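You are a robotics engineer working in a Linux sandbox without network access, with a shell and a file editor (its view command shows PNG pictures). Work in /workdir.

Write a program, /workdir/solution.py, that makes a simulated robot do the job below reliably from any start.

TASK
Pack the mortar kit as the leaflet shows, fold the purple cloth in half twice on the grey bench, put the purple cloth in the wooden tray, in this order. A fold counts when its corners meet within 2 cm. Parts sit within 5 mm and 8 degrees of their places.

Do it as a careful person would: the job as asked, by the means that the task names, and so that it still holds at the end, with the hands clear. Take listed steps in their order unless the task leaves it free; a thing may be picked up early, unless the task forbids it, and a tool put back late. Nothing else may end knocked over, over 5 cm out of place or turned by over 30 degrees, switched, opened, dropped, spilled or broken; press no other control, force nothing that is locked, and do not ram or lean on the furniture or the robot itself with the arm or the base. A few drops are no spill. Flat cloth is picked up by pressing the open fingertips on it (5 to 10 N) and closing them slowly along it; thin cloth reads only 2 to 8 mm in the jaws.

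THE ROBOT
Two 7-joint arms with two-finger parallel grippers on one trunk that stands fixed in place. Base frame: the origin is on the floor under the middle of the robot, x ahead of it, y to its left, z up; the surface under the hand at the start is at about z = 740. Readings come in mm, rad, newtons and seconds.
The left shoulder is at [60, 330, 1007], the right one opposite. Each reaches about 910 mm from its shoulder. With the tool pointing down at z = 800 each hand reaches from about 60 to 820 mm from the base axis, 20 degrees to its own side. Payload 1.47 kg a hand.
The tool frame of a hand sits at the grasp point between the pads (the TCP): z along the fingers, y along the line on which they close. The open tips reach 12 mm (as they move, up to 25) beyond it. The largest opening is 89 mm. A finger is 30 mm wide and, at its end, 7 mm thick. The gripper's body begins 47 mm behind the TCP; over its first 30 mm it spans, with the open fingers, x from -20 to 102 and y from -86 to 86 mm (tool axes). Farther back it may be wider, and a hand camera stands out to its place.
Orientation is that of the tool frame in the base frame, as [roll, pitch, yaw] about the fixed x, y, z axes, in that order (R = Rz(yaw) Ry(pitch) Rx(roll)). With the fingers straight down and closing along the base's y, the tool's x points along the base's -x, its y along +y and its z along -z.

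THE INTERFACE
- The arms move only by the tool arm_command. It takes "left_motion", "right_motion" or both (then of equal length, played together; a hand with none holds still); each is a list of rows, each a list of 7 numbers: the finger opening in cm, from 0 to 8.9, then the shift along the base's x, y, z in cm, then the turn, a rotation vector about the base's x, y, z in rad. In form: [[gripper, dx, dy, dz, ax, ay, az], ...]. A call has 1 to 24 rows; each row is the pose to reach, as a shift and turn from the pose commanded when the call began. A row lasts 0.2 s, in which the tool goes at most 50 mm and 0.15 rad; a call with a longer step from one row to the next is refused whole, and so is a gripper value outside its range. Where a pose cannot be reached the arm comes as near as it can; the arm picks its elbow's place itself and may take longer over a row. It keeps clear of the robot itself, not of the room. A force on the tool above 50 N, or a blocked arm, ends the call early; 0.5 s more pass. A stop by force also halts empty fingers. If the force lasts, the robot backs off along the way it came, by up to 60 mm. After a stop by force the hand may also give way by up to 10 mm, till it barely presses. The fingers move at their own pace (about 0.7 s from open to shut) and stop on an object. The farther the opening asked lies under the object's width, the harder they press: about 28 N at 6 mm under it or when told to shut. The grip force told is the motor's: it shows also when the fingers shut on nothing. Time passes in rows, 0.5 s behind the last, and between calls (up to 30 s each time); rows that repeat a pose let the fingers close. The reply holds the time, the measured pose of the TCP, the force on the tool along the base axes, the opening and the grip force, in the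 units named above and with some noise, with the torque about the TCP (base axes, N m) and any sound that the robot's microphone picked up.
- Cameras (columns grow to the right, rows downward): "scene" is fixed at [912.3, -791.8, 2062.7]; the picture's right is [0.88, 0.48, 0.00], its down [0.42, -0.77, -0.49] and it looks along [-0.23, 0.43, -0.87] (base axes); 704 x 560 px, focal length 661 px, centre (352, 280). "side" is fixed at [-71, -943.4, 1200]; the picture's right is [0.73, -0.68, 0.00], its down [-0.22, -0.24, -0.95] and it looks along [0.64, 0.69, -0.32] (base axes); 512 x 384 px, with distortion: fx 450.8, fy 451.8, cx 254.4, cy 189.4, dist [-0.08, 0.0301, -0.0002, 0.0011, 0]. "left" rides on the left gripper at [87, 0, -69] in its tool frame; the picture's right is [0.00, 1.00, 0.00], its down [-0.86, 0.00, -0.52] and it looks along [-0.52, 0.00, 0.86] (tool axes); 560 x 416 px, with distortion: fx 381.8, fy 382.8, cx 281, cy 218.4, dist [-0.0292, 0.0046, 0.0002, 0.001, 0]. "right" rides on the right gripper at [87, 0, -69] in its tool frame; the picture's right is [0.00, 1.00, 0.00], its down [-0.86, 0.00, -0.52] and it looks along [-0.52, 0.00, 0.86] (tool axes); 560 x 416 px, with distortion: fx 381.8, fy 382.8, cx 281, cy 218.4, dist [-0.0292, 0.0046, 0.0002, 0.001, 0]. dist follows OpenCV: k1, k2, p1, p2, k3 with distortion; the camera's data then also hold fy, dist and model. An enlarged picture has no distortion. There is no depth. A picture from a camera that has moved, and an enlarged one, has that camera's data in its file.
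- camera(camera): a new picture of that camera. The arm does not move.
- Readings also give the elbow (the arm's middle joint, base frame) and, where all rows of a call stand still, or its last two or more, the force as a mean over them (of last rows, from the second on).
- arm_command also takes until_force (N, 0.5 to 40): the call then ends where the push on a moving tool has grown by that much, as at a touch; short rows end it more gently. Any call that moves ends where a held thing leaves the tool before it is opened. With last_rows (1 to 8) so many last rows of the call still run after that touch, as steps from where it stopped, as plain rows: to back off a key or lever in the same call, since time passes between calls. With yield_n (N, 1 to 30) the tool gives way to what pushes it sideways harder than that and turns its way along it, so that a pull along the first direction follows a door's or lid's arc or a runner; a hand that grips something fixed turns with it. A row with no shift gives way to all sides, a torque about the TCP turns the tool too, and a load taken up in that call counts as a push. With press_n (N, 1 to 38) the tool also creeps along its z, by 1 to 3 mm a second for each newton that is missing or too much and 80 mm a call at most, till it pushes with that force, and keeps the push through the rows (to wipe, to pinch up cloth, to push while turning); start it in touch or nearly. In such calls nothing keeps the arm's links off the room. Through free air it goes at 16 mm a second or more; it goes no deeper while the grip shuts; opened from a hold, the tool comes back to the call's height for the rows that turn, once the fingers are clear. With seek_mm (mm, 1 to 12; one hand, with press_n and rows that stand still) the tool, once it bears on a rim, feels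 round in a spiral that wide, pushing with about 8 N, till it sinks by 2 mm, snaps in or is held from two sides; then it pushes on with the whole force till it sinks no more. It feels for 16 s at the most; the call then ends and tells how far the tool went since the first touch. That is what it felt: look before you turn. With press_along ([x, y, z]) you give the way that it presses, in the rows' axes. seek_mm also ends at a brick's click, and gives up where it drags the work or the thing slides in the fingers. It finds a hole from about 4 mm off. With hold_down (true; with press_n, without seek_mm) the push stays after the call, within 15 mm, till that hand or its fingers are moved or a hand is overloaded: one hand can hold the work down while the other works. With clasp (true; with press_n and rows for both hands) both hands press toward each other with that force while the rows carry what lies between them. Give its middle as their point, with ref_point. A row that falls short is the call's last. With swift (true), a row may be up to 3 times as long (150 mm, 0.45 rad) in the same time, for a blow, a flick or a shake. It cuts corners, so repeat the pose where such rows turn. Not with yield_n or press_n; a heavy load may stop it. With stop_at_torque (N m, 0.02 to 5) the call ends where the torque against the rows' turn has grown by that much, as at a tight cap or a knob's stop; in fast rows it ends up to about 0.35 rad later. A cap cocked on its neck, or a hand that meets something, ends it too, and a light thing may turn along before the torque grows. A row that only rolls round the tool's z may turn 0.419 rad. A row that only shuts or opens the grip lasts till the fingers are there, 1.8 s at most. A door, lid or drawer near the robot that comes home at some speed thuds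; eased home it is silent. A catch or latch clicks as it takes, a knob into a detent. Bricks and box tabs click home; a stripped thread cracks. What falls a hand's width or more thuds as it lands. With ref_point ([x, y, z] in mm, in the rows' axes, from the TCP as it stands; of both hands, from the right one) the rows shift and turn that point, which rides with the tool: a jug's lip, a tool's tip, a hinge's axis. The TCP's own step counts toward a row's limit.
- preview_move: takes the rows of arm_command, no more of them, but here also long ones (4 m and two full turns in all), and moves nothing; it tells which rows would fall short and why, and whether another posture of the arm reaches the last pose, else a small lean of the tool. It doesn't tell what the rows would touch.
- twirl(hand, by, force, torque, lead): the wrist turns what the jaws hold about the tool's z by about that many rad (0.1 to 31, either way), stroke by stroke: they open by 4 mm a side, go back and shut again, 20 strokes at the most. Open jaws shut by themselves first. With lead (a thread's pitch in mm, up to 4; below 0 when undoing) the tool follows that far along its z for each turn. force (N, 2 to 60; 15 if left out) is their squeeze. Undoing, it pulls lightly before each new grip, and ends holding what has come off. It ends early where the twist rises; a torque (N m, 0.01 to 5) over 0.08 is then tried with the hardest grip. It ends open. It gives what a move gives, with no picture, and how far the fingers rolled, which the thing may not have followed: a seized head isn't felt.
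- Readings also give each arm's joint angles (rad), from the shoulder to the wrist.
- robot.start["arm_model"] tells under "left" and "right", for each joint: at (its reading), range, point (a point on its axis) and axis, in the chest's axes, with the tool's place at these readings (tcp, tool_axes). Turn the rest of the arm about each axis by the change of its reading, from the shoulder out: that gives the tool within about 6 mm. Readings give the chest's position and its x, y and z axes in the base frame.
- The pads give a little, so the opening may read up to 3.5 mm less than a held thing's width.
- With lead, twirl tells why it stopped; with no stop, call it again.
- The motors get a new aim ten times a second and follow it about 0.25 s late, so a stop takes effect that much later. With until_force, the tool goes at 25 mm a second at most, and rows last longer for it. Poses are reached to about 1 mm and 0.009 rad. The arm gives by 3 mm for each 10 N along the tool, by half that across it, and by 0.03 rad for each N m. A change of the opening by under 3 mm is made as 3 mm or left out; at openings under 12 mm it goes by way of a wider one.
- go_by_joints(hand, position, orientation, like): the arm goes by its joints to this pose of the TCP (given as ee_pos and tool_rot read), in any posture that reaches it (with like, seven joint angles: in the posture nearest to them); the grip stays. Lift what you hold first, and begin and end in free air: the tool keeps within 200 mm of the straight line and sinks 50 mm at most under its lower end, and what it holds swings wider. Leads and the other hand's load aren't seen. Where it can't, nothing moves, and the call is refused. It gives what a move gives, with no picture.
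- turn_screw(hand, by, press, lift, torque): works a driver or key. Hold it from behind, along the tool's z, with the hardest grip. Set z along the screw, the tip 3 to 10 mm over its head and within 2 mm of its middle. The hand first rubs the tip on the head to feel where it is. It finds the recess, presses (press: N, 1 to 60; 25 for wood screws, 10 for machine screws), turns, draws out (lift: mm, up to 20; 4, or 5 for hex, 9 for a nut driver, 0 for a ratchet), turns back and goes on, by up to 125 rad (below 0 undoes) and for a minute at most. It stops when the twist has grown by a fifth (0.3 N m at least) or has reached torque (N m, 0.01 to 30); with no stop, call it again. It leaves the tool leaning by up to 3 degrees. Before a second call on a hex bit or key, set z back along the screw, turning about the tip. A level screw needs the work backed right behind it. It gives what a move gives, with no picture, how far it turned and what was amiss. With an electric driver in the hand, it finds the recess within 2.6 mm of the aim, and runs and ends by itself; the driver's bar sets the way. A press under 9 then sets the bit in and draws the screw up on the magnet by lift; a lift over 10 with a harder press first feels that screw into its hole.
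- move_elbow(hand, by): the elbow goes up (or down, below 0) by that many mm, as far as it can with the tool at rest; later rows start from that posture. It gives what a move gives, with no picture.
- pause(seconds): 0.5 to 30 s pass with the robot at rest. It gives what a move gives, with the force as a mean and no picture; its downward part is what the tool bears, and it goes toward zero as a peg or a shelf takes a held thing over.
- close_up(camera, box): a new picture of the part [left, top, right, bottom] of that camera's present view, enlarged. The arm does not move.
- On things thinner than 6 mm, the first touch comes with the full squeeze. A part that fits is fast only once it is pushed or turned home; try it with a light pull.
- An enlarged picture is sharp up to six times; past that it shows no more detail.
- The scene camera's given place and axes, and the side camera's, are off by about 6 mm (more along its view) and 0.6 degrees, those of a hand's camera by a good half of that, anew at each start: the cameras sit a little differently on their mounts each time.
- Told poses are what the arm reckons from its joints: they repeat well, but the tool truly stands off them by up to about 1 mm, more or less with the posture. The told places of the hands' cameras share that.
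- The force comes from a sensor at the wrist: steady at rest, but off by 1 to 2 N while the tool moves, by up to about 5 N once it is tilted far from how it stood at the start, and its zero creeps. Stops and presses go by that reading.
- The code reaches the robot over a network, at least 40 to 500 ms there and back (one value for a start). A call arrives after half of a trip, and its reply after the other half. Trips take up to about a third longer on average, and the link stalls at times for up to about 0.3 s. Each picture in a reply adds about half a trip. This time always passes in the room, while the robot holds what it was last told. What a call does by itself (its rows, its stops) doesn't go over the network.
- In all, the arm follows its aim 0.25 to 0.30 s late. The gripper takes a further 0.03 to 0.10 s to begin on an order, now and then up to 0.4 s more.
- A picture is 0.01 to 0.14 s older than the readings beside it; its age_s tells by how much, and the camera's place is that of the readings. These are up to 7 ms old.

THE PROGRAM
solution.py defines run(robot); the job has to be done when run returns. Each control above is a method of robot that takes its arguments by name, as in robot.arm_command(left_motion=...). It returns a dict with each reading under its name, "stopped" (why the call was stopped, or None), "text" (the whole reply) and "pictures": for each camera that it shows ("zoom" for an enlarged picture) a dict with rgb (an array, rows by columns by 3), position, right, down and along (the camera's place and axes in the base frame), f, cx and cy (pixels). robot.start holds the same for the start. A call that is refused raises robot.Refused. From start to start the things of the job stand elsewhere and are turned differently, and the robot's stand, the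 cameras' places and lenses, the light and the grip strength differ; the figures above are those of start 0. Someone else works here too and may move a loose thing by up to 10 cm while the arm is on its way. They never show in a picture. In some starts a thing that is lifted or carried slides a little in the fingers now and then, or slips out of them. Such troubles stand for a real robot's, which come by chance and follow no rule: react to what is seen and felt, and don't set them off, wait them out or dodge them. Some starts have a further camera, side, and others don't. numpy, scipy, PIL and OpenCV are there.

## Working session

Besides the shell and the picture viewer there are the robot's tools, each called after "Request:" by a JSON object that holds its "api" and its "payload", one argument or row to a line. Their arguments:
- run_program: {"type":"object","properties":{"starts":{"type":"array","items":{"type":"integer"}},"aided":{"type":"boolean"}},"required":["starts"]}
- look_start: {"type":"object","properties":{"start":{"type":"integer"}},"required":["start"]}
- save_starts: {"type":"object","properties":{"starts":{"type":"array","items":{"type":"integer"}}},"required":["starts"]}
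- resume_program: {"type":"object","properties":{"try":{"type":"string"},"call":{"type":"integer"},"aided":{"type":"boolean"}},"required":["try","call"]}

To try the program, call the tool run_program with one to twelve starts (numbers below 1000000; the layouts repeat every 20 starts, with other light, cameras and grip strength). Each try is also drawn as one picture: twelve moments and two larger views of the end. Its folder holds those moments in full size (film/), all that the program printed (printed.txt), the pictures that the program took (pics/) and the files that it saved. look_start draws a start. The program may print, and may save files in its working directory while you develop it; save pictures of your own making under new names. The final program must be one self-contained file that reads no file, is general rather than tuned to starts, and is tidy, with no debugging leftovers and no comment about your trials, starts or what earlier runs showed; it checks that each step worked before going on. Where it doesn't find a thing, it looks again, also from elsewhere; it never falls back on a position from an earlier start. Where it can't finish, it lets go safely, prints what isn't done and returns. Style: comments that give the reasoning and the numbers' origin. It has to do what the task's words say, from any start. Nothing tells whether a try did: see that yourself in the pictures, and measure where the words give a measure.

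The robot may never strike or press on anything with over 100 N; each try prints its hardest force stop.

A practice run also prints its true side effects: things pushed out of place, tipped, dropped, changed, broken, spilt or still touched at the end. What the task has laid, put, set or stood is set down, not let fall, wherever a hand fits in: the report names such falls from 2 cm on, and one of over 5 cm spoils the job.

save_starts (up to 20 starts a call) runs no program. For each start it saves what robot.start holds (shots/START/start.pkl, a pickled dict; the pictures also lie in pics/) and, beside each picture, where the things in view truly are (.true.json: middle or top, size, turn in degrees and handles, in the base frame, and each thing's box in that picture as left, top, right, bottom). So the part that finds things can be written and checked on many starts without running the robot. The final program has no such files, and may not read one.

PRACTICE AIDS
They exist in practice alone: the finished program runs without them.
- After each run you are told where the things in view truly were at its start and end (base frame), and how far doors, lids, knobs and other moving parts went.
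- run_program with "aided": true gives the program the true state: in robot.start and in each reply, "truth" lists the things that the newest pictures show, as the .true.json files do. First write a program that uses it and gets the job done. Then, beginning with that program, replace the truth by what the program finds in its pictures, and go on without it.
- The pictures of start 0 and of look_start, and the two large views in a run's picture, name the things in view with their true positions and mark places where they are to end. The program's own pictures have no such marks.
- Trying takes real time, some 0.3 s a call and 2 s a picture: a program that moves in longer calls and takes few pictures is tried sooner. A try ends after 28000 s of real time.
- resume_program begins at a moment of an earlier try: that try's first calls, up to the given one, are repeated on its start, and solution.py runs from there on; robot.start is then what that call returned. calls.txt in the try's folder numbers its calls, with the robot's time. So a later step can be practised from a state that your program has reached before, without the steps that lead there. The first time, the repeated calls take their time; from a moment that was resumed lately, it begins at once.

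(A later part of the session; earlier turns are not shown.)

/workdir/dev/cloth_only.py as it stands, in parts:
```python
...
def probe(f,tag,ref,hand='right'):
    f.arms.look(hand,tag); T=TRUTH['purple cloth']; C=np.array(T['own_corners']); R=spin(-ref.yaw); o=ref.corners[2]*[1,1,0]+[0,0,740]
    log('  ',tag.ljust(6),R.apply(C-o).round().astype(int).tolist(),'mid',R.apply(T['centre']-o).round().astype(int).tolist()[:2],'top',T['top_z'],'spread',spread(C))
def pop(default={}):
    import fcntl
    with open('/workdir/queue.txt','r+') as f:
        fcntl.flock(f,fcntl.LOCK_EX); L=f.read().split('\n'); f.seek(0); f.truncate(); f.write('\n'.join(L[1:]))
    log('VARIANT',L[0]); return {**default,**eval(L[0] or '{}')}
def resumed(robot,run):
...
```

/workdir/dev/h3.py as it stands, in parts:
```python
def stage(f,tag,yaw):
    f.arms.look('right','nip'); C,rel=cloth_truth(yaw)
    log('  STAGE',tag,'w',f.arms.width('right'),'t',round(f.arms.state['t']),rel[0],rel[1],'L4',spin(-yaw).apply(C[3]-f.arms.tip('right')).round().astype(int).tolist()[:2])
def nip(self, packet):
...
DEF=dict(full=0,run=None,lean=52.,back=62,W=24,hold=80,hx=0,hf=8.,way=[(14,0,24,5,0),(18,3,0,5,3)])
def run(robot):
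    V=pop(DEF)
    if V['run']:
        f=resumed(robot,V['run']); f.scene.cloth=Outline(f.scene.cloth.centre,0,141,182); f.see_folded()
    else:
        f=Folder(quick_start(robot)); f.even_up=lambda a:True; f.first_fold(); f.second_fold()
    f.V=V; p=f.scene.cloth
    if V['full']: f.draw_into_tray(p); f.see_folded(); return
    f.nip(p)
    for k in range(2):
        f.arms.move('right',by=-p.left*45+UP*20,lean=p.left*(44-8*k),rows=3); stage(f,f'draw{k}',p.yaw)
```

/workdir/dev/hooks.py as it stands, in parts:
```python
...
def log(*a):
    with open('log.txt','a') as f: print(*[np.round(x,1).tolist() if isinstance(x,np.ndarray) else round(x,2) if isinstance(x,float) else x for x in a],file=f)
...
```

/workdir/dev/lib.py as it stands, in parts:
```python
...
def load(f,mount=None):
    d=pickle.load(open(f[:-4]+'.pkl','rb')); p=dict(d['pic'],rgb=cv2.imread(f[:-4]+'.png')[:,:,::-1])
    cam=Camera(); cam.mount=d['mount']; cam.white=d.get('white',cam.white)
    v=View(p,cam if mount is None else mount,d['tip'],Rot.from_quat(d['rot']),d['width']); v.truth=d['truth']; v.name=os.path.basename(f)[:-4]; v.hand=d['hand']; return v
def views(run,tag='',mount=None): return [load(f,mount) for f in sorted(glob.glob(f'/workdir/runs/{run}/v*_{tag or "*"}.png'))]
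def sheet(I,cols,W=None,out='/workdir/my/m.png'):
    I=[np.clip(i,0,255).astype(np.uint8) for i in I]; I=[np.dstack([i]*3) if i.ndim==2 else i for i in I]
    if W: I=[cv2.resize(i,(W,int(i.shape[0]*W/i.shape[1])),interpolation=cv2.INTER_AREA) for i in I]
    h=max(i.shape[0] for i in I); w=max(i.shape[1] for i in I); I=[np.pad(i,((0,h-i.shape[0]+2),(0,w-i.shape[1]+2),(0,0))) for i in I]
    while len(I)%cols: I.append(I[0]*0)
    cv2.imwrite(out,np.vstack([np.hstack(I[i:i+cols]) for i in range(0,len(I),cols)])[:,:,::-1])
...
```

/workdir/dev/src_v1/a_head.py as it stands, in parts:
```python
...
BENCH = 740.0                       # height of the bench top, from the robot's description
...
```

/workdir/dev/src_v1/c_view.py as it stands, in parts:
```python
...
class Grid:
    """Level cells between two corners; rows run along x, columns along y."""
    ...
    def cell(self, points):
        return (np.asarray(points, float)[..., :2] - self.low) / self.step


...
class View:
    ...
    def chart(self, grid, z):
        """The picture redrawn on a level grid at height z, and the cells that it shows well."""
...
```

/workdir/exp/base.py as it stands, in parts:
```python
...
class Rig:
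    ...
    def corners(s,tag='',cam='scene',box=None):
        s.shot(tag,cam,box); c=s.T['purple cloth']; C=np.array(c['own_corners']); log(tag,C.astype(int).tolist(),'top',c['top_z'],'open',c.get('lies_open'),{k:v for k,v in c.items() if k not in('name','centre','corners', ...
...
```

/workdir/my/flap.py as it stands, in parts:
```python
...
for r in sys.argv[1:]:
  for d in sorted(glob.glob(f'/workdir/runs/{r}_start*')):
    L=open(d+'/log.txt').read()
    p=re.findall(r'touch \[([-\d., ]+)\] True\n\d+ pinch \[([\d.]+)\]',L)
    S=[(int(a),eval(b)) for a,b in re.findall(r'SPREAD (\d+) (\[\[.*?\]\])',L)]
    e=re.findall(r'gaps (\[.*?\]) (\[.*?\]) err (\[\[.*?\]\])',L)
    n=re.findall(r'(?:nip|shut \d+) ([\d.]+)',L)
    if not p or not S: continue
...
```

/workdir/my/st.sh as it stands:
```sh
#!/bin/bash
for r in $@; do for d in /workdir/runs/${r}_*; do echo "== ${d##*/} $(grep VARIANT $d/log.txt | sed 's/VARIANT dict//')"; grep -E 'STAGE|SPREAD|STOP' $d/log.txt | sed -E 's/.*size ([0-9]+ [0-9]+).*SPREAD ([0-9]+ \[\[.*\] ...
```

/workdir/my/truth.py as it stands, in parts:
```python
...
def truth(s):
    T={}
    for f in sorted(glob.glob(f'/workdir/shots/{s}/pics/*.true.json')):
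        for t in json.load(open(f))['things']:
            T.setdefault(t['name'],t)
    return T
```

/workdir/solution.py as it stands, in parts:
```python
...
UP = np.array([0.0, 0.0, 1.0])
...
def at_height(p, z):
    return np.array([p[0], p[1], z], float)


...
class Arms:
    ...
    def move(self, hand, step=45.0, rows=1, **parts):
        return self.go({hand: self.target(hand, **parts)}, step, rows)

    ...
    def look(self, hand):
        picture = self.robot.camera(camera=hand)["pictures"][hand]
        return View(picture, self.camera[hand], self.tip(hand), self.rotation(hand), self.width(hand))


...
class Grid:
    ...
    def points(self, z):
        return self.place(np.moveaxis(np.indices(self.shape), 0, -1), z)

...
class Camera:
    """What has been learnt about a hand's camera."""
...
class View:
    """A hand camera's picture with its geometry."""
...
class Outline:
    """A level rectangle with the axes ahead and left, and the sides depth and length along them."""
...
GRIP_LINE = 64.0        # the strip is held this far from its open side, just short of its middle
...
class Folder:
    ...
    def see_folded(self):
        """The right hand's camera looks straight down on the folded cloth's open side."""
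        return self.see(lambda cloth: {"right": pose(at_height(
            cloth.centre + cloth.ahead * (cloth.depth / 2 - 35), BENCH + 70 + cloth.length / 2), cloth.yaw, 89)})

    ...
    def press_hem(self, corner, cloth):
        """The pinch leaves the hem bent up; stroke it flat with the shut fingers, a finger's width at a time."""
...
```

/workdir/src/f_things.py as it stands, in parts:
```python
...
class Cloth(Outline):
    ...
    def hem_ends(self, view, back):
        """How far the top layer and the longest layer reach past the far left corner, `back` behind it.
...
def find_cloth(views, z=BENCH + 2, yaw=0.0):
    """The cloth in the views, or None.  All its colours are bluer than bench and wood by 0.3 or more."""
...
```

Request:
{"api": "resume_program", "payload": {
  "try": "047_start61",
  "call": 91,
  "aided": true
}}

```text
start 61: the program ran to its end; ended at 213 s after 19 calls; force stops 0; side effects: wipe cloth is still touched; picture: runs/055_start61/film.png
truly, at the start (base frame, mm): brass mortar middle [526.0, 528.0, 762.0], turned -14.0 degrees; cup sieve middle [450.0, 276.0, 754.0], turned 8.0 degrees; knobbed cover middle [378.0, 105.0, 754.0], turned 73.0 degrees; brass pestle middle [371.0, 436.0, 751.0], turned -60.0 degrees; small brush middle [315.0, 214.0, 747.0], turned 116.0 degrees; powder scoop middle [346.0, -62.0, 748.0], turned -166.0 degrees; purple cloth middle [565.0, -69.0, 741.0], its own corners [[407.0, -245.0, 741.0], [689.0, -263.0, 741.0], [717.0, 100.0, 741.0], [434.0, 117.0, 741.0]], 100% lying open; grey bench top [620.0, -50.0, 740.0], turned -90.0 degrees; wipe tray top [612.0, -449.0, 745.0], turned -116.0 degrees; kit board middle [587.0, 278.0, 754.0], turned -90.0 degrees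; wooden tray middle [612.0, -449.0, 755.0], turned -116.0 degrees
truly, at the end (base frame, mm): brass mortar middle [526.0, 528.0, 762.0], turned -14.0 degrees; cup sieve middle [450.0, 276.0, 754.0], turned 8.0 degrees; knobbed cover middle [585.0, 265.0, 781.0], turned 42.0 degrees; brass pestle middle [371.0, 436.0, 751.0], turned -60.0 degrees; small brush middle [322.0, 230.0, 747.0], turned 121.0 degrees; powder scoop middle [527.0, 257.0, 776.0], turned 90.0 degrees; purple cloth middle [508.0, -52.0, 754.0], its own corners [[567.0, 25.0, 750.0], [567.0, 31.0, 746.0], [576.0, 38.0, 743.0], [574.0, 32.0, 741.0]], 26% lying open; grey bench top [620.0, -50.0, 740.0], turned -90.0 degrees; wipe tray top [612.0, -449.0, 745.0], turned -116.0 degrees; wooden tray middle [612.0, -449.0, 755.0], turned -116.0 degrees; kit board middle [587.0, 278.0, 754.0], turned -90.0 degrees
```

Request:
{"api": "resume_program", "payload": {
  "try": "047_start61",
  "call": 91,
  "aided": true
}}

```text
start 61: the program ran to its end; ended at 211 s after 19 calls; force stops 0; side effects: wipe cloth is still touched; picture: runs/056_start61/film.png
truly, at the start (base frame, mm): brass mortar middle [526.0, 528.0, 762.0], turned -14.0 degrees; cup sieve middle [450.0, 276.0, 754.0], turned 8.0 degrees; knobbed cover middle [378.0, 105.0, 754.0], turned 73.0 degrees; brass pestle middle [371.0, 436.0, 751.0], turned -60.0 degrees; small brush middle [315.0, 214.0, 747.0], turned 116.0 degrees; powder scoop middle [346.0, -62.0, 748.0], turned -166.0 degrees; purple cloth middle [565.0, -69.0, 741.0], its own corners [[407.0, -245.0, 741.0], [689.0, -263.0, 741.0], [717.0, 100.0, 741.0], [434.0, 117.0, 741.0]], 100% lying open; grey bench top [620.0, -50.0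, 740.0], turned -90.0 degrees; wipe tray top [612.0, -449.0, 745.0], turned -116.0 degrees; kit board middle [587.0, 278.0, 754.0], turned -90.0 degrees; wooden tray middle [612.0, -449.0, 755.0], turned -116.0 degrees
truly, at the end (base frame, mm): brass mortar middle [526.0, 528.0, 762.0], turned -14.0 degrees; cup sieve middle [450.0, 276.0, 754.0], turned 8.0 degrees; knobbed cover middle [585.0, 265.0, 781.0], turned 42.0 degrees; brass pestle middle [371.0, 436.0, 751.0], turned -60.0 degrees; small brush middle [322.0, 230.0, 747.0], turned 121.0 degrees; powder scoop middle [527.0, 257.0, 776.0], turned 90.0 degrees; purple cloth middle [516.0, -60.0, 756.0], its own corners [[585.0, 10.0, 751.0], [585.0, 14.0, 746.0], [588.0, 27.0, 743.0], [586.0, 21.0, 741.0]], 26% lying open; grey bench top [620.0, -50.0, 740.0], turned -90.0 degrees; wipe tray top [612.0, -449.0, 745.0], turned -116.0 degrees; wooden tray middle [612.0, -449.0, 755.0], turned -116.0 degrees; kit board middle [587.0, 278.0, 754.0], turned -90.0 degrees
```

Request:
{"api": "resume_program", "payload": {
  "try": "047_start61",
  "call": 91,
  "aided": true
}}

```text
start 61: the program ran to its end; ended at 212 s after 19 calls; force stops 0; side effects: wipe cloth is still touched; picture: runs/057_start61/film.png
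truly, at the start (base frame, mm): brass mortar middle [526.0, 528.0, 762.0], turned -14.0 degrees; cup sieve middle [450.0, 276.0, 754.0], turned 8.0 degrees; knobbed cover middle [378.0, 105.0, 754.0], turned 73.0 degrees; brass pestle middle [371.0, 436.0, 751.0], turned -60.0 degrees; small brush middle [315.0, 214.0, 747.0], turned 116.0 degrees; powder scoop middle [346.0, -62.0, 748.0], turned -166.0 degrees; purple cloth middle [565.0, -69.0, 741.0], its own corners [[407.0, -245.0, 741.0], [689.0, -263.0, 741.0], [717.0, 100.0, 741.0], [434.0, 117.0, 741.0]], 100% lying open; grey bench top [620.0, -50.0, 740.0], turned -90.0 degrees; wipe tray top [612.0, -449.0, 745.0], turned -116.0 degrees; kit board middle [587.0, 278.0, 754.0], turned -90.0 degrees; wooden tray middle [612.0, -449.0, 755.0], turned -116.0 degrees
truly, at the end (base frame, mm): brass mortar middle [526.0, 528.0, 762.0], turned -14.0 degrees; cup sieve middle [450.0, 276.0, 754.0], turned 8.0 degrees; knobbed cover middle [585.0, 265.0, 781.0], turned 42.0 degrees; brass pestle middle [371.0, 436.0, 751.0], turned -60.0 degrees; small brush middle [322.0, 230.0, 747.0], turned 121.0 degrees; powder scoop middle [527.0, 257.0, 776.0], turned 90.0 degrees; purple cloth middle [518.0, -61.0, 756.0], its own corners [[586.0, 10.0, 751.0], [587.0, 13.0, 746.0], [591.0, 25.0, 743.0], [589.0, 20.0, 741.0]], 26% lying open; grey bench top [620.0, -50.0, 740.0], turned -90.0 degrees; wipe tray top [612.0, -449.0, 745.0], turned -116.0 degrees; wooden tray middle [612.0, -449.0, 755.0], turned -116.0 degrees; kit board middle [587.0, 278.0, 754.0], turned -90.0 degrees
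```

```bash
cd /workdir; my/st.sh 052 053 054 055 056 057 | grep -vE "wp0|free|S12"
```

```text
== 052_start61 (run='047_start61')
 wp1 w 4.8 t 212 [-6 2 10] [-5 4 5] L4 [62 157]
 draw0 w 4.8 t 220 [-2 -10 10] [-4 -6 5] L4 [61 165]
 draw1 w 4.8 t 222 [-2 -10 10] [-3 -5 5] L4 [60 154]
== 053_start61 (run='047_start61',back=50)
 wp1 w 4.8 t 212 [-6 1 10] [-4 3 5] L4 [50 157]
 draw0 w 3.6 t 220 [2 -11 10] [0 -6 5] L4 [48 162]
 draw1 w 3.1 t 222 [2 -11 10] [-1 -6 5] L4 [50 152]
== 054_start61 (run='047_start61',hold=55)
 wp1 w 6.5 t 211 [-6 1 10] [-5 4 5] L4 [61 157]
 draw0 w 2.9 t 221 [-2 -10 10] [-4 -5 5] L4 [58 167]
 draw1 w 2.9 t 223 [-2 -10 10] [-4 -5 5] L4 [58 157]
== 055_start61 (run='047_start61',way=[(14,8,24,5,0),(18,11,0,5,3)])
 wp1 w 1.2 t 202 [-6 1 10] [-5 3 5] L4 [62 156]
 draw0 w 1.2 t 210 [-7 -7 9] [-7 -1 5] L4 [56 172]
 draw1 w 0.7 t 212 [-7 -7 9] [-7 -1 5] L4 [48 163]
== 056_start61 (run='047_start61',way=[(14,0,24,5,0),(18,3,0,1,3)])
 wp1 w 3.1 t 201 [-6 1 10] [-5 4 5] L4 [63 157]
 draw0 w 3.1 t 209 [0 -11 10] [-1 -7 5] L4 [60 164]
 draw1 w 3.1 t 211 [0 -11 10] [-1 -7 5] L4 [60 153]
== 057_start61 (run='047_start61',W=32,way=[(14,0,32,5,0),(18,3,0,5,3)])
 wp1 w 3.1 t 201 [-6 1 10] [-5 3 5] L4 [62 157]
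 draw0 w 3.1 t 210 [-2 -10 10] [-3 -7 5] L4 [61 163]
 draw1 w 3.1 t 211 [-2 -10 10] [-2 -7 5] L4 [63 153]
```

```bash
cd /workdir && python - <<'EOF'
exec(open('dev/lib.py').read())
I=[]
for r in ('047_start61','046_start53','047_start57','046_start61','047_start59','047_start44','046_start64','047_start34'):
    V=views(r); names=[v.name for v in V]
    k=max(i for i,v in enumerate(V) if 'turn_over' in v.name)
    I.append(V[k].rgb*1.2)
    v=V[k+1]; C=np.array(v.truth['purple cloth']['own_corners']); o=C[3]
    g=Grid((o[0]-170,o[1]-205),(o[0]+20,o[1]+35),0.5); rgb,_=v.chart(g,746); im=np.ascontiguousarray(rgb*1.3)
    for c,col in zip(C,((255,0,0),(255,255,0),(0,255,0),(0,255,255))): cv2.circle(im,tuple(int(x) for x in g.cell(c)[::-1]),2,col,-1)
    I.append(im[::-1,::-1])
sheet(I,4,420)
EOF
```

```text
(no output)
```

View /workdir/my/m.png

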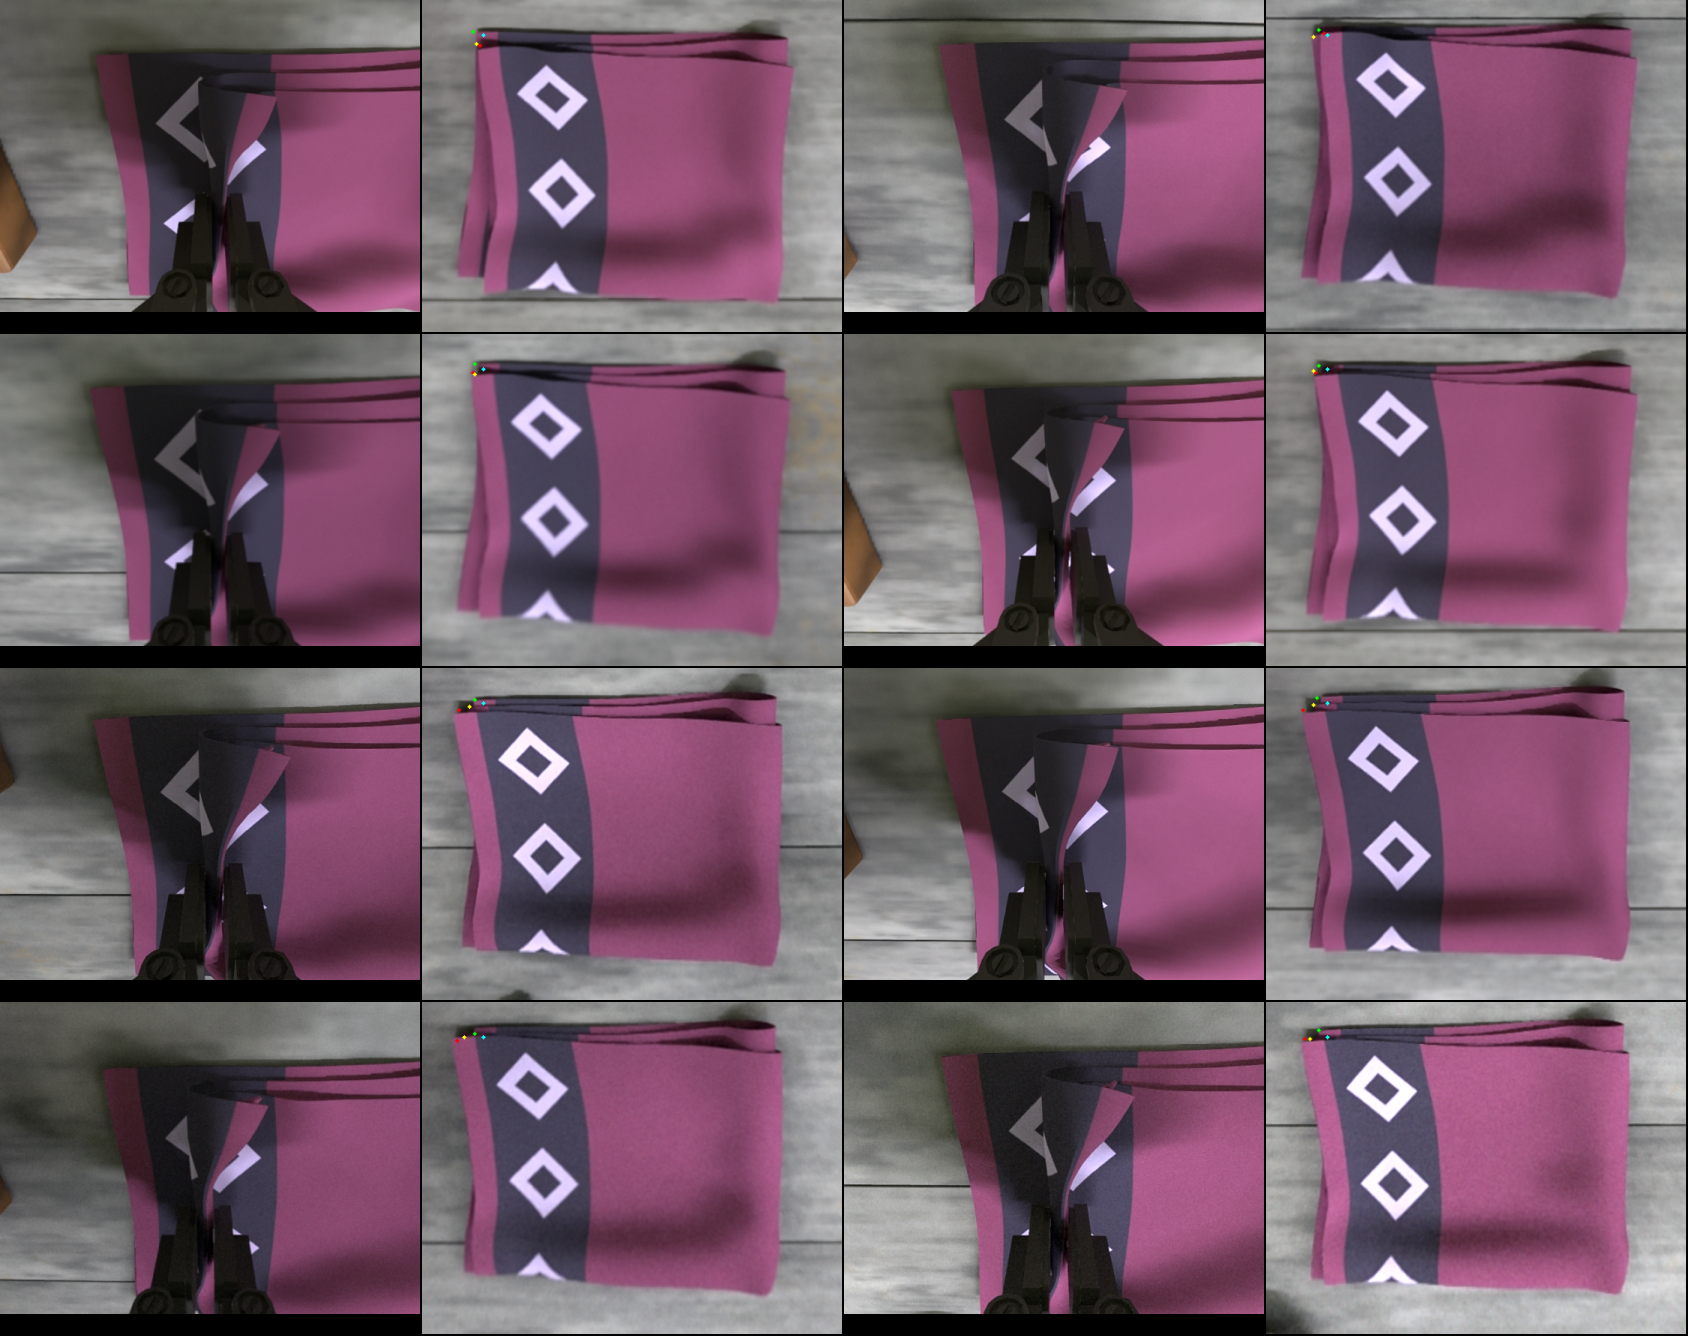

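```bash
cd /workdir && cat > my/expo.py <<'EOF'
exec(open('dev/lib.py').read())
import re
rows=[]
for r in sys.argv[1:]:
  for d in sorted(glob.glob(f'runs/{r}_start*')):
    run=d[5:]; fs=sorted(glob.glob(d+'/v*.png')); k=[i for i,f in enumerate(fs) if 'turn_over' in f]
    if not k: continue
    k=max(k); v=load(fs[k+1]); p=find_cloth([v],BENCH+2,0.0)
    L=open(d+'/log.txt').read(); S=[(int(a),eval(b)) for a,b in re.findall(r'SPREAD (\d+) (\[\[.*?\]\])',L)]
    n=re.findall(r'(?:nip|shut \d+) ([\d.]+)',L)
    e=[p.hem_ends(v,b) for b in (18,50,80,100,115)]
    w=[load(f) for f in fs[k+1:] if 'even_up' in f][:1]
    e2=[p.hem_ends(w[0],b) for b in (18,50,80,100,115)] if w else []
    rows.append((S[0][1][0][1]+S[0][1][1][1],run,S[0][1][:2],n[:1],[round(b-a) for a,b in e],[round(b-a) for a,b in e2]))
for x in sorted(rows): print(*[str(i).replace(', ',' ').replace("'",'') for i in x])
EOF
python my/expo.py 046 047
```

```text
6 047_start61 [[-6 2 10] [-5 4 5]] [5.3] [2 7 12 16 17] []
10 046_start53 [[1 2 10] [-1 8 7]] [3.9] [3 4 8 10 9] [3 5 9 12 12]
11 047_start57 [[-2 6 10] [-3 5 4]] [8.2] [0 2 7 11 11] []
12 046_start57 [[-2 5 11] [-1 7 5]] [6.6] [0 2 6 9 10] [-1 3 8 11 12]
14 046_start54 [[7 7 10] [5 7 6]] [10.4] [0 2 4 5 4] [0 2 4 7 8]
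15 046_start56 [[-7 8 12] [-5 7 4]] [10.8] [1 1 6 9 10] [0 1 7 11 12]
15 046_start61 [[-2 7 11] [-1 8 8]] [3.1] [2 4 10 12 10] [2 6 11 14 14]
17 047_start55 [[-4 11 10] [0 6 4]] [11.2] [1 1 5 8 6] []
18 046_start52 [[6 10 9] [6 8 6]] [11.3] [0 2 2 4 3] [0 2 4 6 6]
18 046_start55 [[-2 10 10] [-1 8 2]] [9.9] [1 0 4 6 6] [-1 2 6 9 9]
18 046_start59 [[3 9 10] [2 9 5]] [6.0] [0 2 4 6 4] [0 2 5 8 8]
18 047_start38 [[-2 11 9] [1 7 3]] [11.2] [2 1 5 6 6] []
19 046_start60 [[-1 12 8] [2 7 3]] [10.9] [1 0 4 6 4] [0 0 5 8 8]
19 047_start33 [[-4 11 10] [-3 8 3]] [10.8] [1 0 5 8 8] []
20 047_start48 [[-1 11 12] [0 9 5]] [11.2] [0 0 4 6 6] []
21 046_start58 [[-2 13 9] [0 8 3]] [11.6] [1 0 2 5 4] [0 -1 4 8 8]
21 046_start68 [[-1 13 9] [2 8 3]] [11.2] [1 0 2 4 3] [0 -1 4 6 7]
21 047_start41 [[0 12 8] [1 9 3]] [10.8] [0 1 3 6 5] []
21 047_start49 [[-2 12 10] [-2 9 4]] [11.2] [1 0 4 6 6] []
21 047_start53 [[-2 13 11] [1 8 3]] [11.2] [1 1 2 5 4] []
22 047_start44 [[-4 14 9] [-1 8 4]] [11.2] [1 0 4 7 6] []
22 047_start59 [[-4 14 9] [-2 8 3]] [11.2] [1 1 2 6 4] []
23 047_start34 [[-1 13 9] [-1 10 4]] [11.2] [1 0 2 6 4] []
26 046_start64 [[-2 15 9] [0 11 3]] [11.2] [1 1 1 3 3] [0 -1 2 5 6]
```

```bash
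cd /workdir && awk '$2>138 && $2<172' runs/047_start61/calls.txt | tr '\n' ';'; echo; ls runs/047_start61/*.png | tail -14 | tr '\n' ' '; cat > dev/h4.py <<'EOF'
def saved_view(f):
    d=pickle.load(open(f[:-4]+'.pkl','rb')); p=dict(d['pic'],rgb=cv2.imread(f)[:,:,::-1]); cam=Camera(); cam.mount=d['mount']; cam.white=d['white']
    return View(p,cam,d['tip'],Rot.from_quat(d['rot']),d['width'])
def finish(self, strip):
    V=self.V; arms, hand, corner = self.arms, "right", strip.corners[2]
    pr=lambda t: probe(self,t,strip) if V['probe'] else None
    lower = find_cloth([arms.look(hand,'turn_over')], BENCH + 3, strip.yaw)
    corner = lower.points[(lower.points @ (strip.ahead + strip.left)).argmax()]; log('corner',corner-strip.corners[2]); pr('over')
    release = corner - strip.ahead * (GRIP_LINE + 1) - strip.left * V['end']
    self.scene.cloth = Outline(strip.centre + strip.left * self.length / 4, strip.yaw, strip.depth, self.length / 2)
    if V['over']: arms.move(hand, to=at_height(release+strip.left*V['over'], BENCH + V['z']), rows=2); pr('overs')
    arms.move(hand, to=at_height(release, BENCH + V['z']), rows=2); pr('rel')
    arms.move(hand, opening=26, by=strip.left*V['sh'], rows=4); pr('open')
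    arms.move(hand, by=strip.left * (45-V['sh'])+UP*V['rise'], step=10.0); pr('sweep')
    arms.move(hand, by=UP * 45); pr('up')
    self.press_hem(at_height(corner, BENCH + 2), strip); pr('press')
D4=dict(DEF,probe=1,end=40,z=15,over=0,sh=0,rise=0,donip=0)
def run(robot):
    import glob
    V=pop(D4); f=resumed(robot,V['run']); f.V=V
    fs=sorted(glob.glob(f"/workdir/runs/{V['run']}/v*.png")); k=max(i for i,n in enumerate(fs) if 'turn_over' in n); k=max(i for i,n in enumerate(fs[:k]) if n.endswith('_see.png') or 'listcomp' in n)
    strip=find_cloth([saved_view(fs[k])]); log('strip',strip.depth,strip.length,strip.yaw)
    finish(f,strip); p=f.see_folded()
    if V['donip']:
        f.nip(p); f.arms.move('right',by=-p.left*45+UP*20,lean=p.left*44,rows=3); stage(f,'draw',p.yaw)
EOF
cat src/*.py dev/hooks.py dev/chooks.py dev/cloth_only.py dev/h3.py dev/h4.py > solution.py; echo "dict(run='047_start61')" > queue.txt
```

```text
67 138.7 s go_by_joints;68 140.4 s arm_command;69 140.7 s camera;70 143.1 s arm_command;71 144.4 s arm_command;72 144.7 s camera;73 147.6 s arm_command;74 151.0 s arm_command;75 156.7 s arm_command;76 156.9 s camera;77 158.5 s arm_command;78 160.1 s arm_command;79 161.9 s arm_command;80 163.2 s arm_command;81 165.8 s arm_command;82 167.4 s arm_command;83 168.6 s arm_command;84 171.3 s arm_command;
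runs/047_start61/v011_see.png runs/047_start61/v012_<genexpr>.png runs/047_start61/v013_<genexpr>.png runs/047_start61/v014_see.png runs/047_start61/v015_see.png runs/047_start61/v016_see.png runs/047_start61/v017_<genexpr>.png runs/047_start61/v018_turn_over.png runs/047_start61/v019_see.png runs/047_start61/v020_nip.png runs/047_start61/v021_nip.png runs/047_start61/v022_nip.png runs/047_start61/v023_nip.png runs/047_start61/v024_see.png 
```

Request:
{"api": "resume_program", "payload": {
  "try": "047_start61",
  "call": 75,
  "aided": true
}}

```text
start 61: the program ran to its end; ended at 186 s after 23 calls; force stops 0; side effects: none; picture: runs/058_start61/film.png
truly, at the start (base frame, mm): brass mortar middle [526.0, 528.0, 762.0], turned -14.0 degrees; cup sieve middle [450.0, 276.0, 754.0], turned 8.0 degrees; knobbed cover middle [378.0, 105.0, 754.0], turned 73.0 degrees; brass pestle middle [371.0, 436.0, 751.0], turned -60.0 degrees; small brush middle [315.0, 214.0, 747.0], turned 116.0 degrees; powder scoop middle [346.0, -62.0, 748.0], turned -166.0 degrees; purple cloth middle [565.0, -69.0, 741.0], its own corners [[407.0, -245.0, 741.0], [689.0, -263.0, 741.0], [717.0, 100.0, 741.0], [434.0, 117.0, 741.0]], 100% lying open; grey bench top [620.0, -50.0, 740.0], turned -90.0 degrees; wipe tray top [612.0, -449.0, 745.0], turned -116.0 degrees; kit board middle [587.0, 278.0, 754.0], turned -90.0 degrees; wooden tray middle [612.0, -449.0, 755.0], turned -116.0 degrees
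truly, at the end (base frame, mm): brass mortar middle [526.0, 528.0, 762.0], turned -14.0 degrees; cup sieve middle [450.0, 276.0, 754.0], turned 8.0 degrees; knobbed cover middle [585.0, 265.0, 781.0], turned 42.0 degrees; brass pestle middle [371.0, 436.0, 751.0], turned -60.0 degrees; small brush middle [322.0, 230.0, 747.0], turned 121.0 degrees; powder scoop middle [527.0, 257.0, 776.0], turned 90.0 degrees; purple cloth middle [523.0, 34.0, 745.0], its own corners [[587.0, 117.0, 751.0], [588.0, 119.0, 746.0], [595.0, 121.0, 743.0], [593.0, 115.0, 741.0]], 29% lying open; grey bench top [620.0, -50.0, 740.0], turned -90.0 degrees; wipe tray top [612.0, -449.0, 745.0], turned -116.0 degrees; kit board middle [587.0, 278.0, 754.0], turned -90.0 degrees; kit leaflet middle [843.0, 308.0, 873.0], turned -93.0 degrees
```

```bash
cd /workdir; cat runs/058_start61/log.txt | tr -d ',' | cut -c1-160; python - <<'EOF'
exec(open('dev/lib.py').read())
sheet([cv2.imread(f)[:,:,::-1]*1.2 for f in sorted(glob.glob('runs/058_start61/v*.png'))[1:7]],3,480)
EOF
```

```text
VARIANT dict(run='047_start61')
strip 141.48 364.0 0.24
corner [2.0 2.0 1.0]
   over   [[-7 -57 17] [-5 -62 22] [5 3 3] [3 -2 1]] mid [-66 -89] top 776.0 spread 68
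   rel    [[-6 -53 17] [-4 -58 22] [7 6 3] [5 1 1]] mid [-65 -84] top 776.0 spread 68
   open   [[-1 -37 27] [1 -29 34] [7 6 3] [5 0 1]] mid [-65 -84] top 774.0 spread 50
   sweep  [[-3 -4 14] [0 4 8] [7 6 3] [5 0 1]] mid [-65 -82] top 763.0 spread 18
   up     [[-3 -6 16] [0 4 9] [7 6 3] [5 0 1]] mid [-65 -82] top 763.0 spread 20
   press  [[-1 2 11] [0 4 6] [7 6 3] [5 0 1]] mid [-65 -81] top 762.0 spread 12
186 see seen [518.2 34.2] yaw -3.31 size 147 182 sq 0.93 SPREAD 12 [[-6 2 10] [-5 4 5] [2 6 2]] err [3.2 1.2] nose -179.43
```

View /workdir/my/m.png

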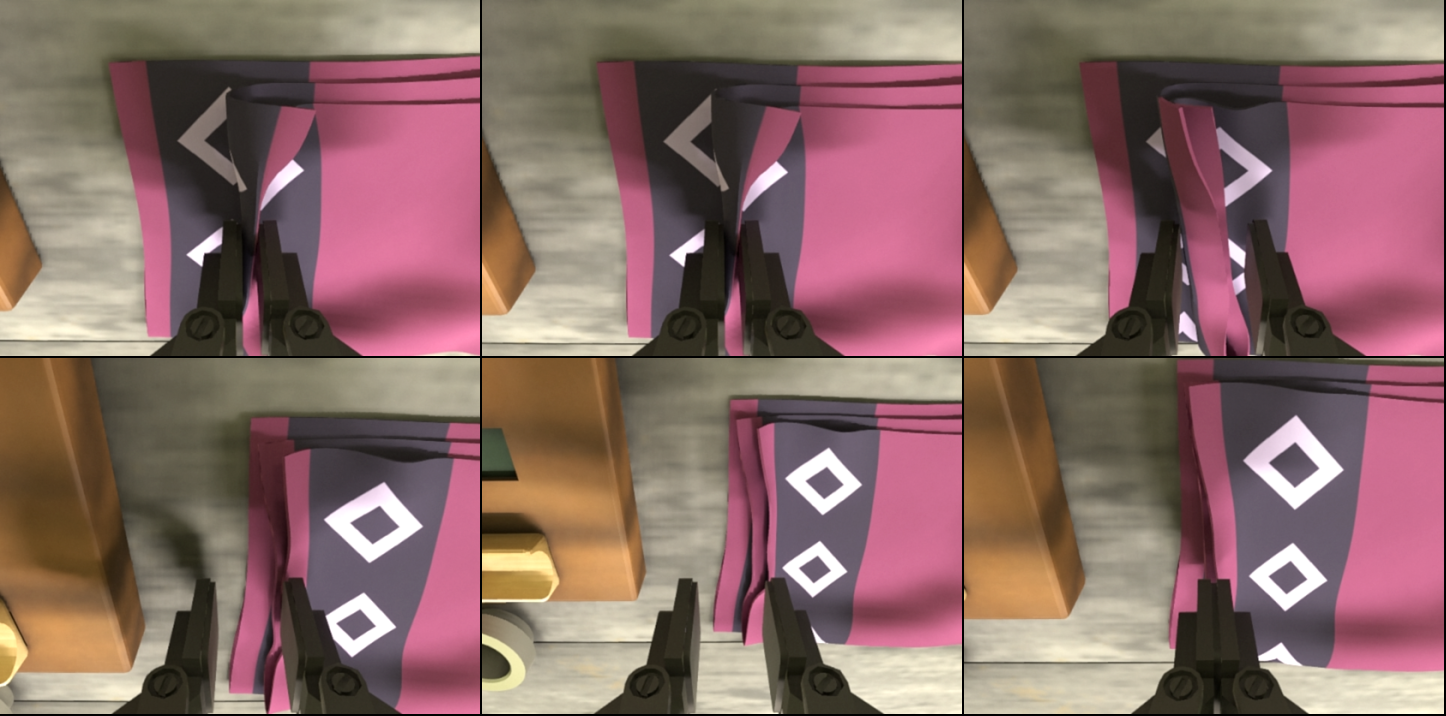

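```bash
cd /workdir
sed -i 's/for k in range(2):/for k in range(1):/' dev/h3.py
cat src/*.py dev/hooks.py dev/chooks.py dev/cloth_only.py dev/h3.py > solution.py
cat > queue.txt <<'EOF'
dict(run='047_start61',way=[(22,0,24,5,0),(22,0,13,1,2),(13,0,13,3,0),(14,2,0,1,3)])
dict(run='047_start61',hf=16.,way=[(20,0,24,5,0),(24,3,0,1,3),(15,3,0,4,0)])
dict(run='047_start61',way=[(28,0,24,6,0),(15,0,24,4,0),(16,2,0,1,3)])
dict(run='047_start61',way=[(20,0,24,5,0),(10,0,0,2,3)])
EOF
```

```text
(no output)
```

Request:
{"api": "resume_program", "payload": {
  "try": "047_start61",
  "call": 91,
  "aided": true
}}

```text
start 61: the program ran to its end; ended at 215 s after 21 calls; force stops 0; side effects: wipe cloth is still touched; picture: runs/059_start61/film.png
truly, at the start (base frame, mm): brass mortar middle [526.0, 528.0, 762.0], turned -14.0 degrees; cup sieve middle [450.0, 276.0, 754.0], turned 8.0 degrees; knobbed cover middle [378.0, 105.0, 754.0], turned 73.0 degrees; brass pestle middle [371.0, 436.0, 751.0], turned -60.0 degrees; small brush middle [315.0, 214.0, 747.0], turned 116.0 degrees; powder scoop middle [346.0, -62.0, 748.0], turned -166.0 degrees; purple cloth middle [565.0, -69.0, 741.0], its own corners [[407.0, -245.0, 741.0], [689.0, -263.0, 741.0], [717.0, 100.0, 741.0], [434.0, 117.0, 741.0]], 100% lying open; grey bench top [620.0, -50.0, 740.0], turned -90.0 degrees; wipe tray top [612.0, -449.0, 745.0], turned -116.0 degrees; kit board middle [587.0, 278.0, 754.0], turned -90.0 degrees; wooden tray middle [612.0, -449.0, 755.0], turned -116.0 degrees
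truly, at the end (base frame, mm): brass mortar middle [526.0, 528.0, 762.0], turned -14.0 degrees; cup sieve middle [450.0, 276.0, 754.0], turned 8.0 degrees; knobbed cover middle [585.0, 265.0, 781.0], turned 42.0 degrees; brass pestle middle [371.0, 436.0, 751.0], turned -60.0 degrees; small brush middle [322.0, 230.0, 747.0], turned 121.0 degrees; powder scoop middle [527.0, 257.0, 776.0], turned 90.0 degrees; purple cloth middle [522.0, -16.0, 750.0], its own corners [[591.0, 52.0, 752.0], [589.0, 62.0, 747.0], [595.0, 75.0, 743.0], [592.0, 70.0, 741.0]], 26% lying open; grey bench top [620.0, -50.0, 740.0], turned -90.0 degrees; wipe tray top [612.0, -449.0, 745.0], turned -116.0 degrees; wooden tray middle [612.0, -449.0, 755.0], turned -116.0 degrees; kit board middle [587.0, 278.0, 754.0], turned -90.0 degrees
```

Request:
{"api": "resume_program", "payload": {
  "try": "047_start61",
  "call": 91,
  "aided": true
}}

```text
start 61: the program ran to its end; ended at 211 s after 19 calls; force stops 0; side effects: wipe cloth is still touched; picture: runs/060_start61/film.png
truly, at the start (base frame, mm): brass mortar middle [526.0, 528.0, 762.0], turned -14.0 degrees; cup sieve middle [450.0, 276.0, 754.0], turned 8.0 degrees; knobbed cover middle [378.0, 105.0, 754.0], turned 73.0 degrees; brass pestle middle [371.0, 436.0, 751.0], turned -60.0 degrees; small brush middle [315.0, 214.0, 747.0], turned 116.0 degrees; powder scoop middle [346.0, -62.0, 748.0], turned -166.0 degrees; purple cloth middle [565.0, -69.0, 741.0], its own corners [[407.0, -245.0, 741.0], [689.0, -263.0, 741.0], [717.0, 100.0, 741.0], [434.0, 117.0, 741.0]], 100% lying open; grey bench top [620.0, -50.0, 740.0], turned -90.0 degrees; wipe tray top [612.0, -449.0, 745.0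], turned -116.0 degrees; kit board middle [587.0, 278.0, 754.0], turned -90.0 degrees; wooden tray middle [612.0, -449.0, 755.0], turned -116.0 degrees
truly, at the end (base frame, mm): brass mortar middle [526.0, 528.0, 762.0], turned -14.0 degrees; cup sieve middle [450.0, 276.0, 754.0], turned 8.0 degrees; knobbed cover middle [585.0, 265.0, 781.0], turned 42.0 degrees; brass pestle middle [371.0, 436.0, 751.0], turned -60.0 degrees; small brush middle [322.0, 230.0, 747.0], turned 121.0 degrees; powder scoop middle [527.0, 257.0, 776.0], turned 90.0 degrees; purple cloth middle [519.0, -13.0, 750.0], its own corners [[581.0, 65.0, 750.0], [581.0, 70.0, 746.0], [589.0, 79.0, 743.0], [587.0, 73.0, 741.0]], 27% lying open; grey bench top [620.0, -50.0, 740.0], turned -90.0 degrees; wipe tray top [612.0, -449.0, 745.0], turned -116.0 degrees; wooden tray middle [612.0, -449.0, 755.0], turned -116.0 degrees; kit board middle [587.0, 278.0, 754.0], turned -90.0 degrees
```

Request:
{"api": "resume_program", "payload": {
  "try": "047_start61",
  "call": 91,
  "aided": true
}}

```text
start 61: the program ran to its end; ended at 211 s after 19 calls; force stops 0; side effects: wipe cloth is still touched; picture: runs/061_start61/film.png
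truly, at the start (base frame, mm): brass mortar middle [526.0, 528.0, 762.0], turned -14.0 degrees; cup sieve middle [450.0, 276.0, 754.0], turned 8.0 degrees; knobbed cover middle [378.0, 105.0, 754.0], turned 73.0 degrees; brass pestle middle [371.0, 436.0, 751.0], turned -60.0 degrees; small brush middle [315.0, 214.0, 747.0], turned 116.0 degrees; powder scoop middle [346.0, -62.0, 748.0], turned -166.0 degrees; purple cloth middle [565.0, -69.0, 741.0], its own corners [[407.0, -245.0, 741.0], [689.0, -263.0, 741.0], [717.0, 100.0, 741.0], [434.0, 117.0, 741.0]], 100% lying open; grey bench top [620.0, -50.0, 740.0], turned -90.0 degrees; wipe tray top [612.0, -449.0, 745.0], turned -116.0 degrees; kit board middle [587.0, 278.0, 754.0], turned -90.0 degrees; wooden tray middle [612.0, -449.0, 755.0], turned -116.0 degrees
truly, at the end (base frame, mm): brass mortar middle [526.0, 528.0, 762.0], turned -14.0 degrees; cup sieve middle [450.0, 276.0, 754.0], turned 8.0 degrees; knobbed cover middle [585.0, 265.0, 781.0], turned 42.0 degrees; brass pestle middle [371.0, 436.0, 751.0], turned -60.0 degrees; small brush middle [322.0, 230.0, 747.0], turned 121.0 degrees; powder scoop middle [527.0, 257.0, 776.0], turned 90.0 degrees; purple cloth middle [521.0, -11.0, 750.0], its own corners [[589.0, 61.0, 751.0], [588.0, 67.0, 746.0], [592.0, 80.0, 743.0], [590.0, 74.0, 741.0]], 27% lying open; grey bench top [620.0, -50.0, 740.0], turned -90.0 degrees; wipe tray top [612.0, -449.0, 745.0], turned -116.0 degrees; wooden tray middle [612.0, -449.0, 755.0], turned -116.0 degrees; kit board middle [587.0, 278.0, 754.0], turned -90.0 degrees
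```

Request:
{"api": "resume_program", "payload": {
  "try": "047_start61",
  "call": 91,
  "aided": true
}}

```text
start 61: the program ran to its end; ended at 210 s after 17 calls; force stops 0; side effects: wipe cloth is still touched; picture: runs/062_start61/film.png
truly, at the start (base frame, mm): brass mortar middle [526.0, 528.0, 762.0], turned -14.0 degrees; cup sieve middle [450.0, 276.0, 754.0], turned 8.0 degrees; knobbed cover middle [378.0, 105.0, 754.0], turned 73.0 degrees; brass pestle middle [371.0, 436.0, 751.0], turned -60.0 degrees; small brush middle [315.0, 214.0, 747.0], turned 116.0 degrees; powder scoop middle [346.0, -62.0, 748.0], turned -166.0 degrees; purple cloth middle [565.0, -69.0, 741.0], its own corners [[407.0, -245.0, 741.0], [689.0, -263.0, 741.0], [717.0, 100.0, 741.0], [434.0, 117.0, 741.0]], 100% lying open; grey bench top [620.0, -50.0, 740.0], turned -90.0 degrees; wipe tray top [612.0, -449.0, 745.0], turned -116.0 degrees; kit board middle [587.0, 278.0, 754.0], turned -90.0 degrees; wooden tray middle [612.0, -449.0, 755.0], turned -116.0 degrees
truly, at the end (base frame, mm): brass mortar middle [526.0, 528.0, 762.0], turned -14.0 degrees; cup sieve middle [450.0, 276.0, 754.0], turned 8.0 degrees; knobbed cover middle [585.0, 265.0, 781.0], turned 42.0 degrees; brass pestle middle [371.0, 436.0, 751.0], turned -60.0 degrees; small brush middle [322.0, 230.0, 747.0], turned 121.0 degrees; powder scoop middle [527.0, 257.0, 776.0], turned 90.0 degrees; purple cloth middle [520.0, -15.0, 749.0], its own corners [[587.0, 59.0, 751.0], [586.0, 64.0, 747.0], [592.0, 75.0, 743.0], [590.0, 70.0, 741.0]], 26% lying open; grey bench top [620.0, -50.0, 740.0], turned -90.0 degrees; wipe tray top [612.0, -449.0, 745.0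], turned -116.0 degrees; wooden tray middle [612.0, -449.0, 755.0], turned -116.0 degrees; kit board middle [587.0, 278.0, 754.0], turned -90.0 degrees
```

```bash
cd /workdir; my/st.sh 059 060 061 062 | grep -vE "wp0|S12"
```

```text
== 059_start61 (run='047_start61',way=[(22,0,24,5,0),(22,0,13,1,2),(13,0,13,3,0),(14,2,0,1,3)])
 wp1 w 12.5 t 201 [-5 -1 10] [-5 3 5] L4 [62 151]
 wp2 w 12.0 t 203 [-6 -4 11] [-5 3 6] L4 [62 159]
 wp3 w 7.9 t 205 [-7 -4 11] [-6 3 6] L4 [61 158]
 free w 7.9 t 212 [-5 -7 11] [-5 1 5] L4 [61 159]
 draw0 w 7.7 t 214 [0 -18 11] [-2 -8 6] L4 [63 161]
== 060_start61 (run='047_start61',hf=16.,way=[(20,0,24,5,0),(24,3,0,1,3),(15,3,0,4,0)])
 wp1 w 4.8 t 201 [-7 1 10] [-5 3 5] L4 [63 151]
 wp2 w 4.8 t 203 [-5 0 10] [-5 3 5] L4 [62 158]
 free w 4.8 t 209 [-5 -2 10] [-5 2 5] L4 [62 159]
 draw0 w 4.8 t 211 [-6 -8 9] [-6 -3 5] L4 [59 162]
== 061_start61 (run='047_start61',way=[(28,0,24,6,0),(15,0,24,4,0),(16,2,0,1,3)])
 wp1 w 23.5 t 201 [-6 2 10] [-5 4 5] L4 [62 155]
 wp2 w 3.6 t 203 [-3 -4 10] [-4 2 5] L4 [62 158]
 free w 3.6 t 209 [-3 -5 10] [-4 1 5] L4 [62 159]
 draw0 w 3.6 t 211 [0 -13 10] [-2 -8 5] L4 [61 163]
== 062_start61 (run='047_start61',way=[(20,0,24,5,0),(10,0,0,2,3)])
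 wp1 w 4.3 t 201 [-4 -3 10] [-5 2 5] L4 [61 162]
 free w 4.3 t 207 [-3 -4 10] [-4 2 5] L4 [62 161]
 draw0 w 4.1 t 209 [-2 -11 10] [-4 -6 6] L4 [61 164]
```

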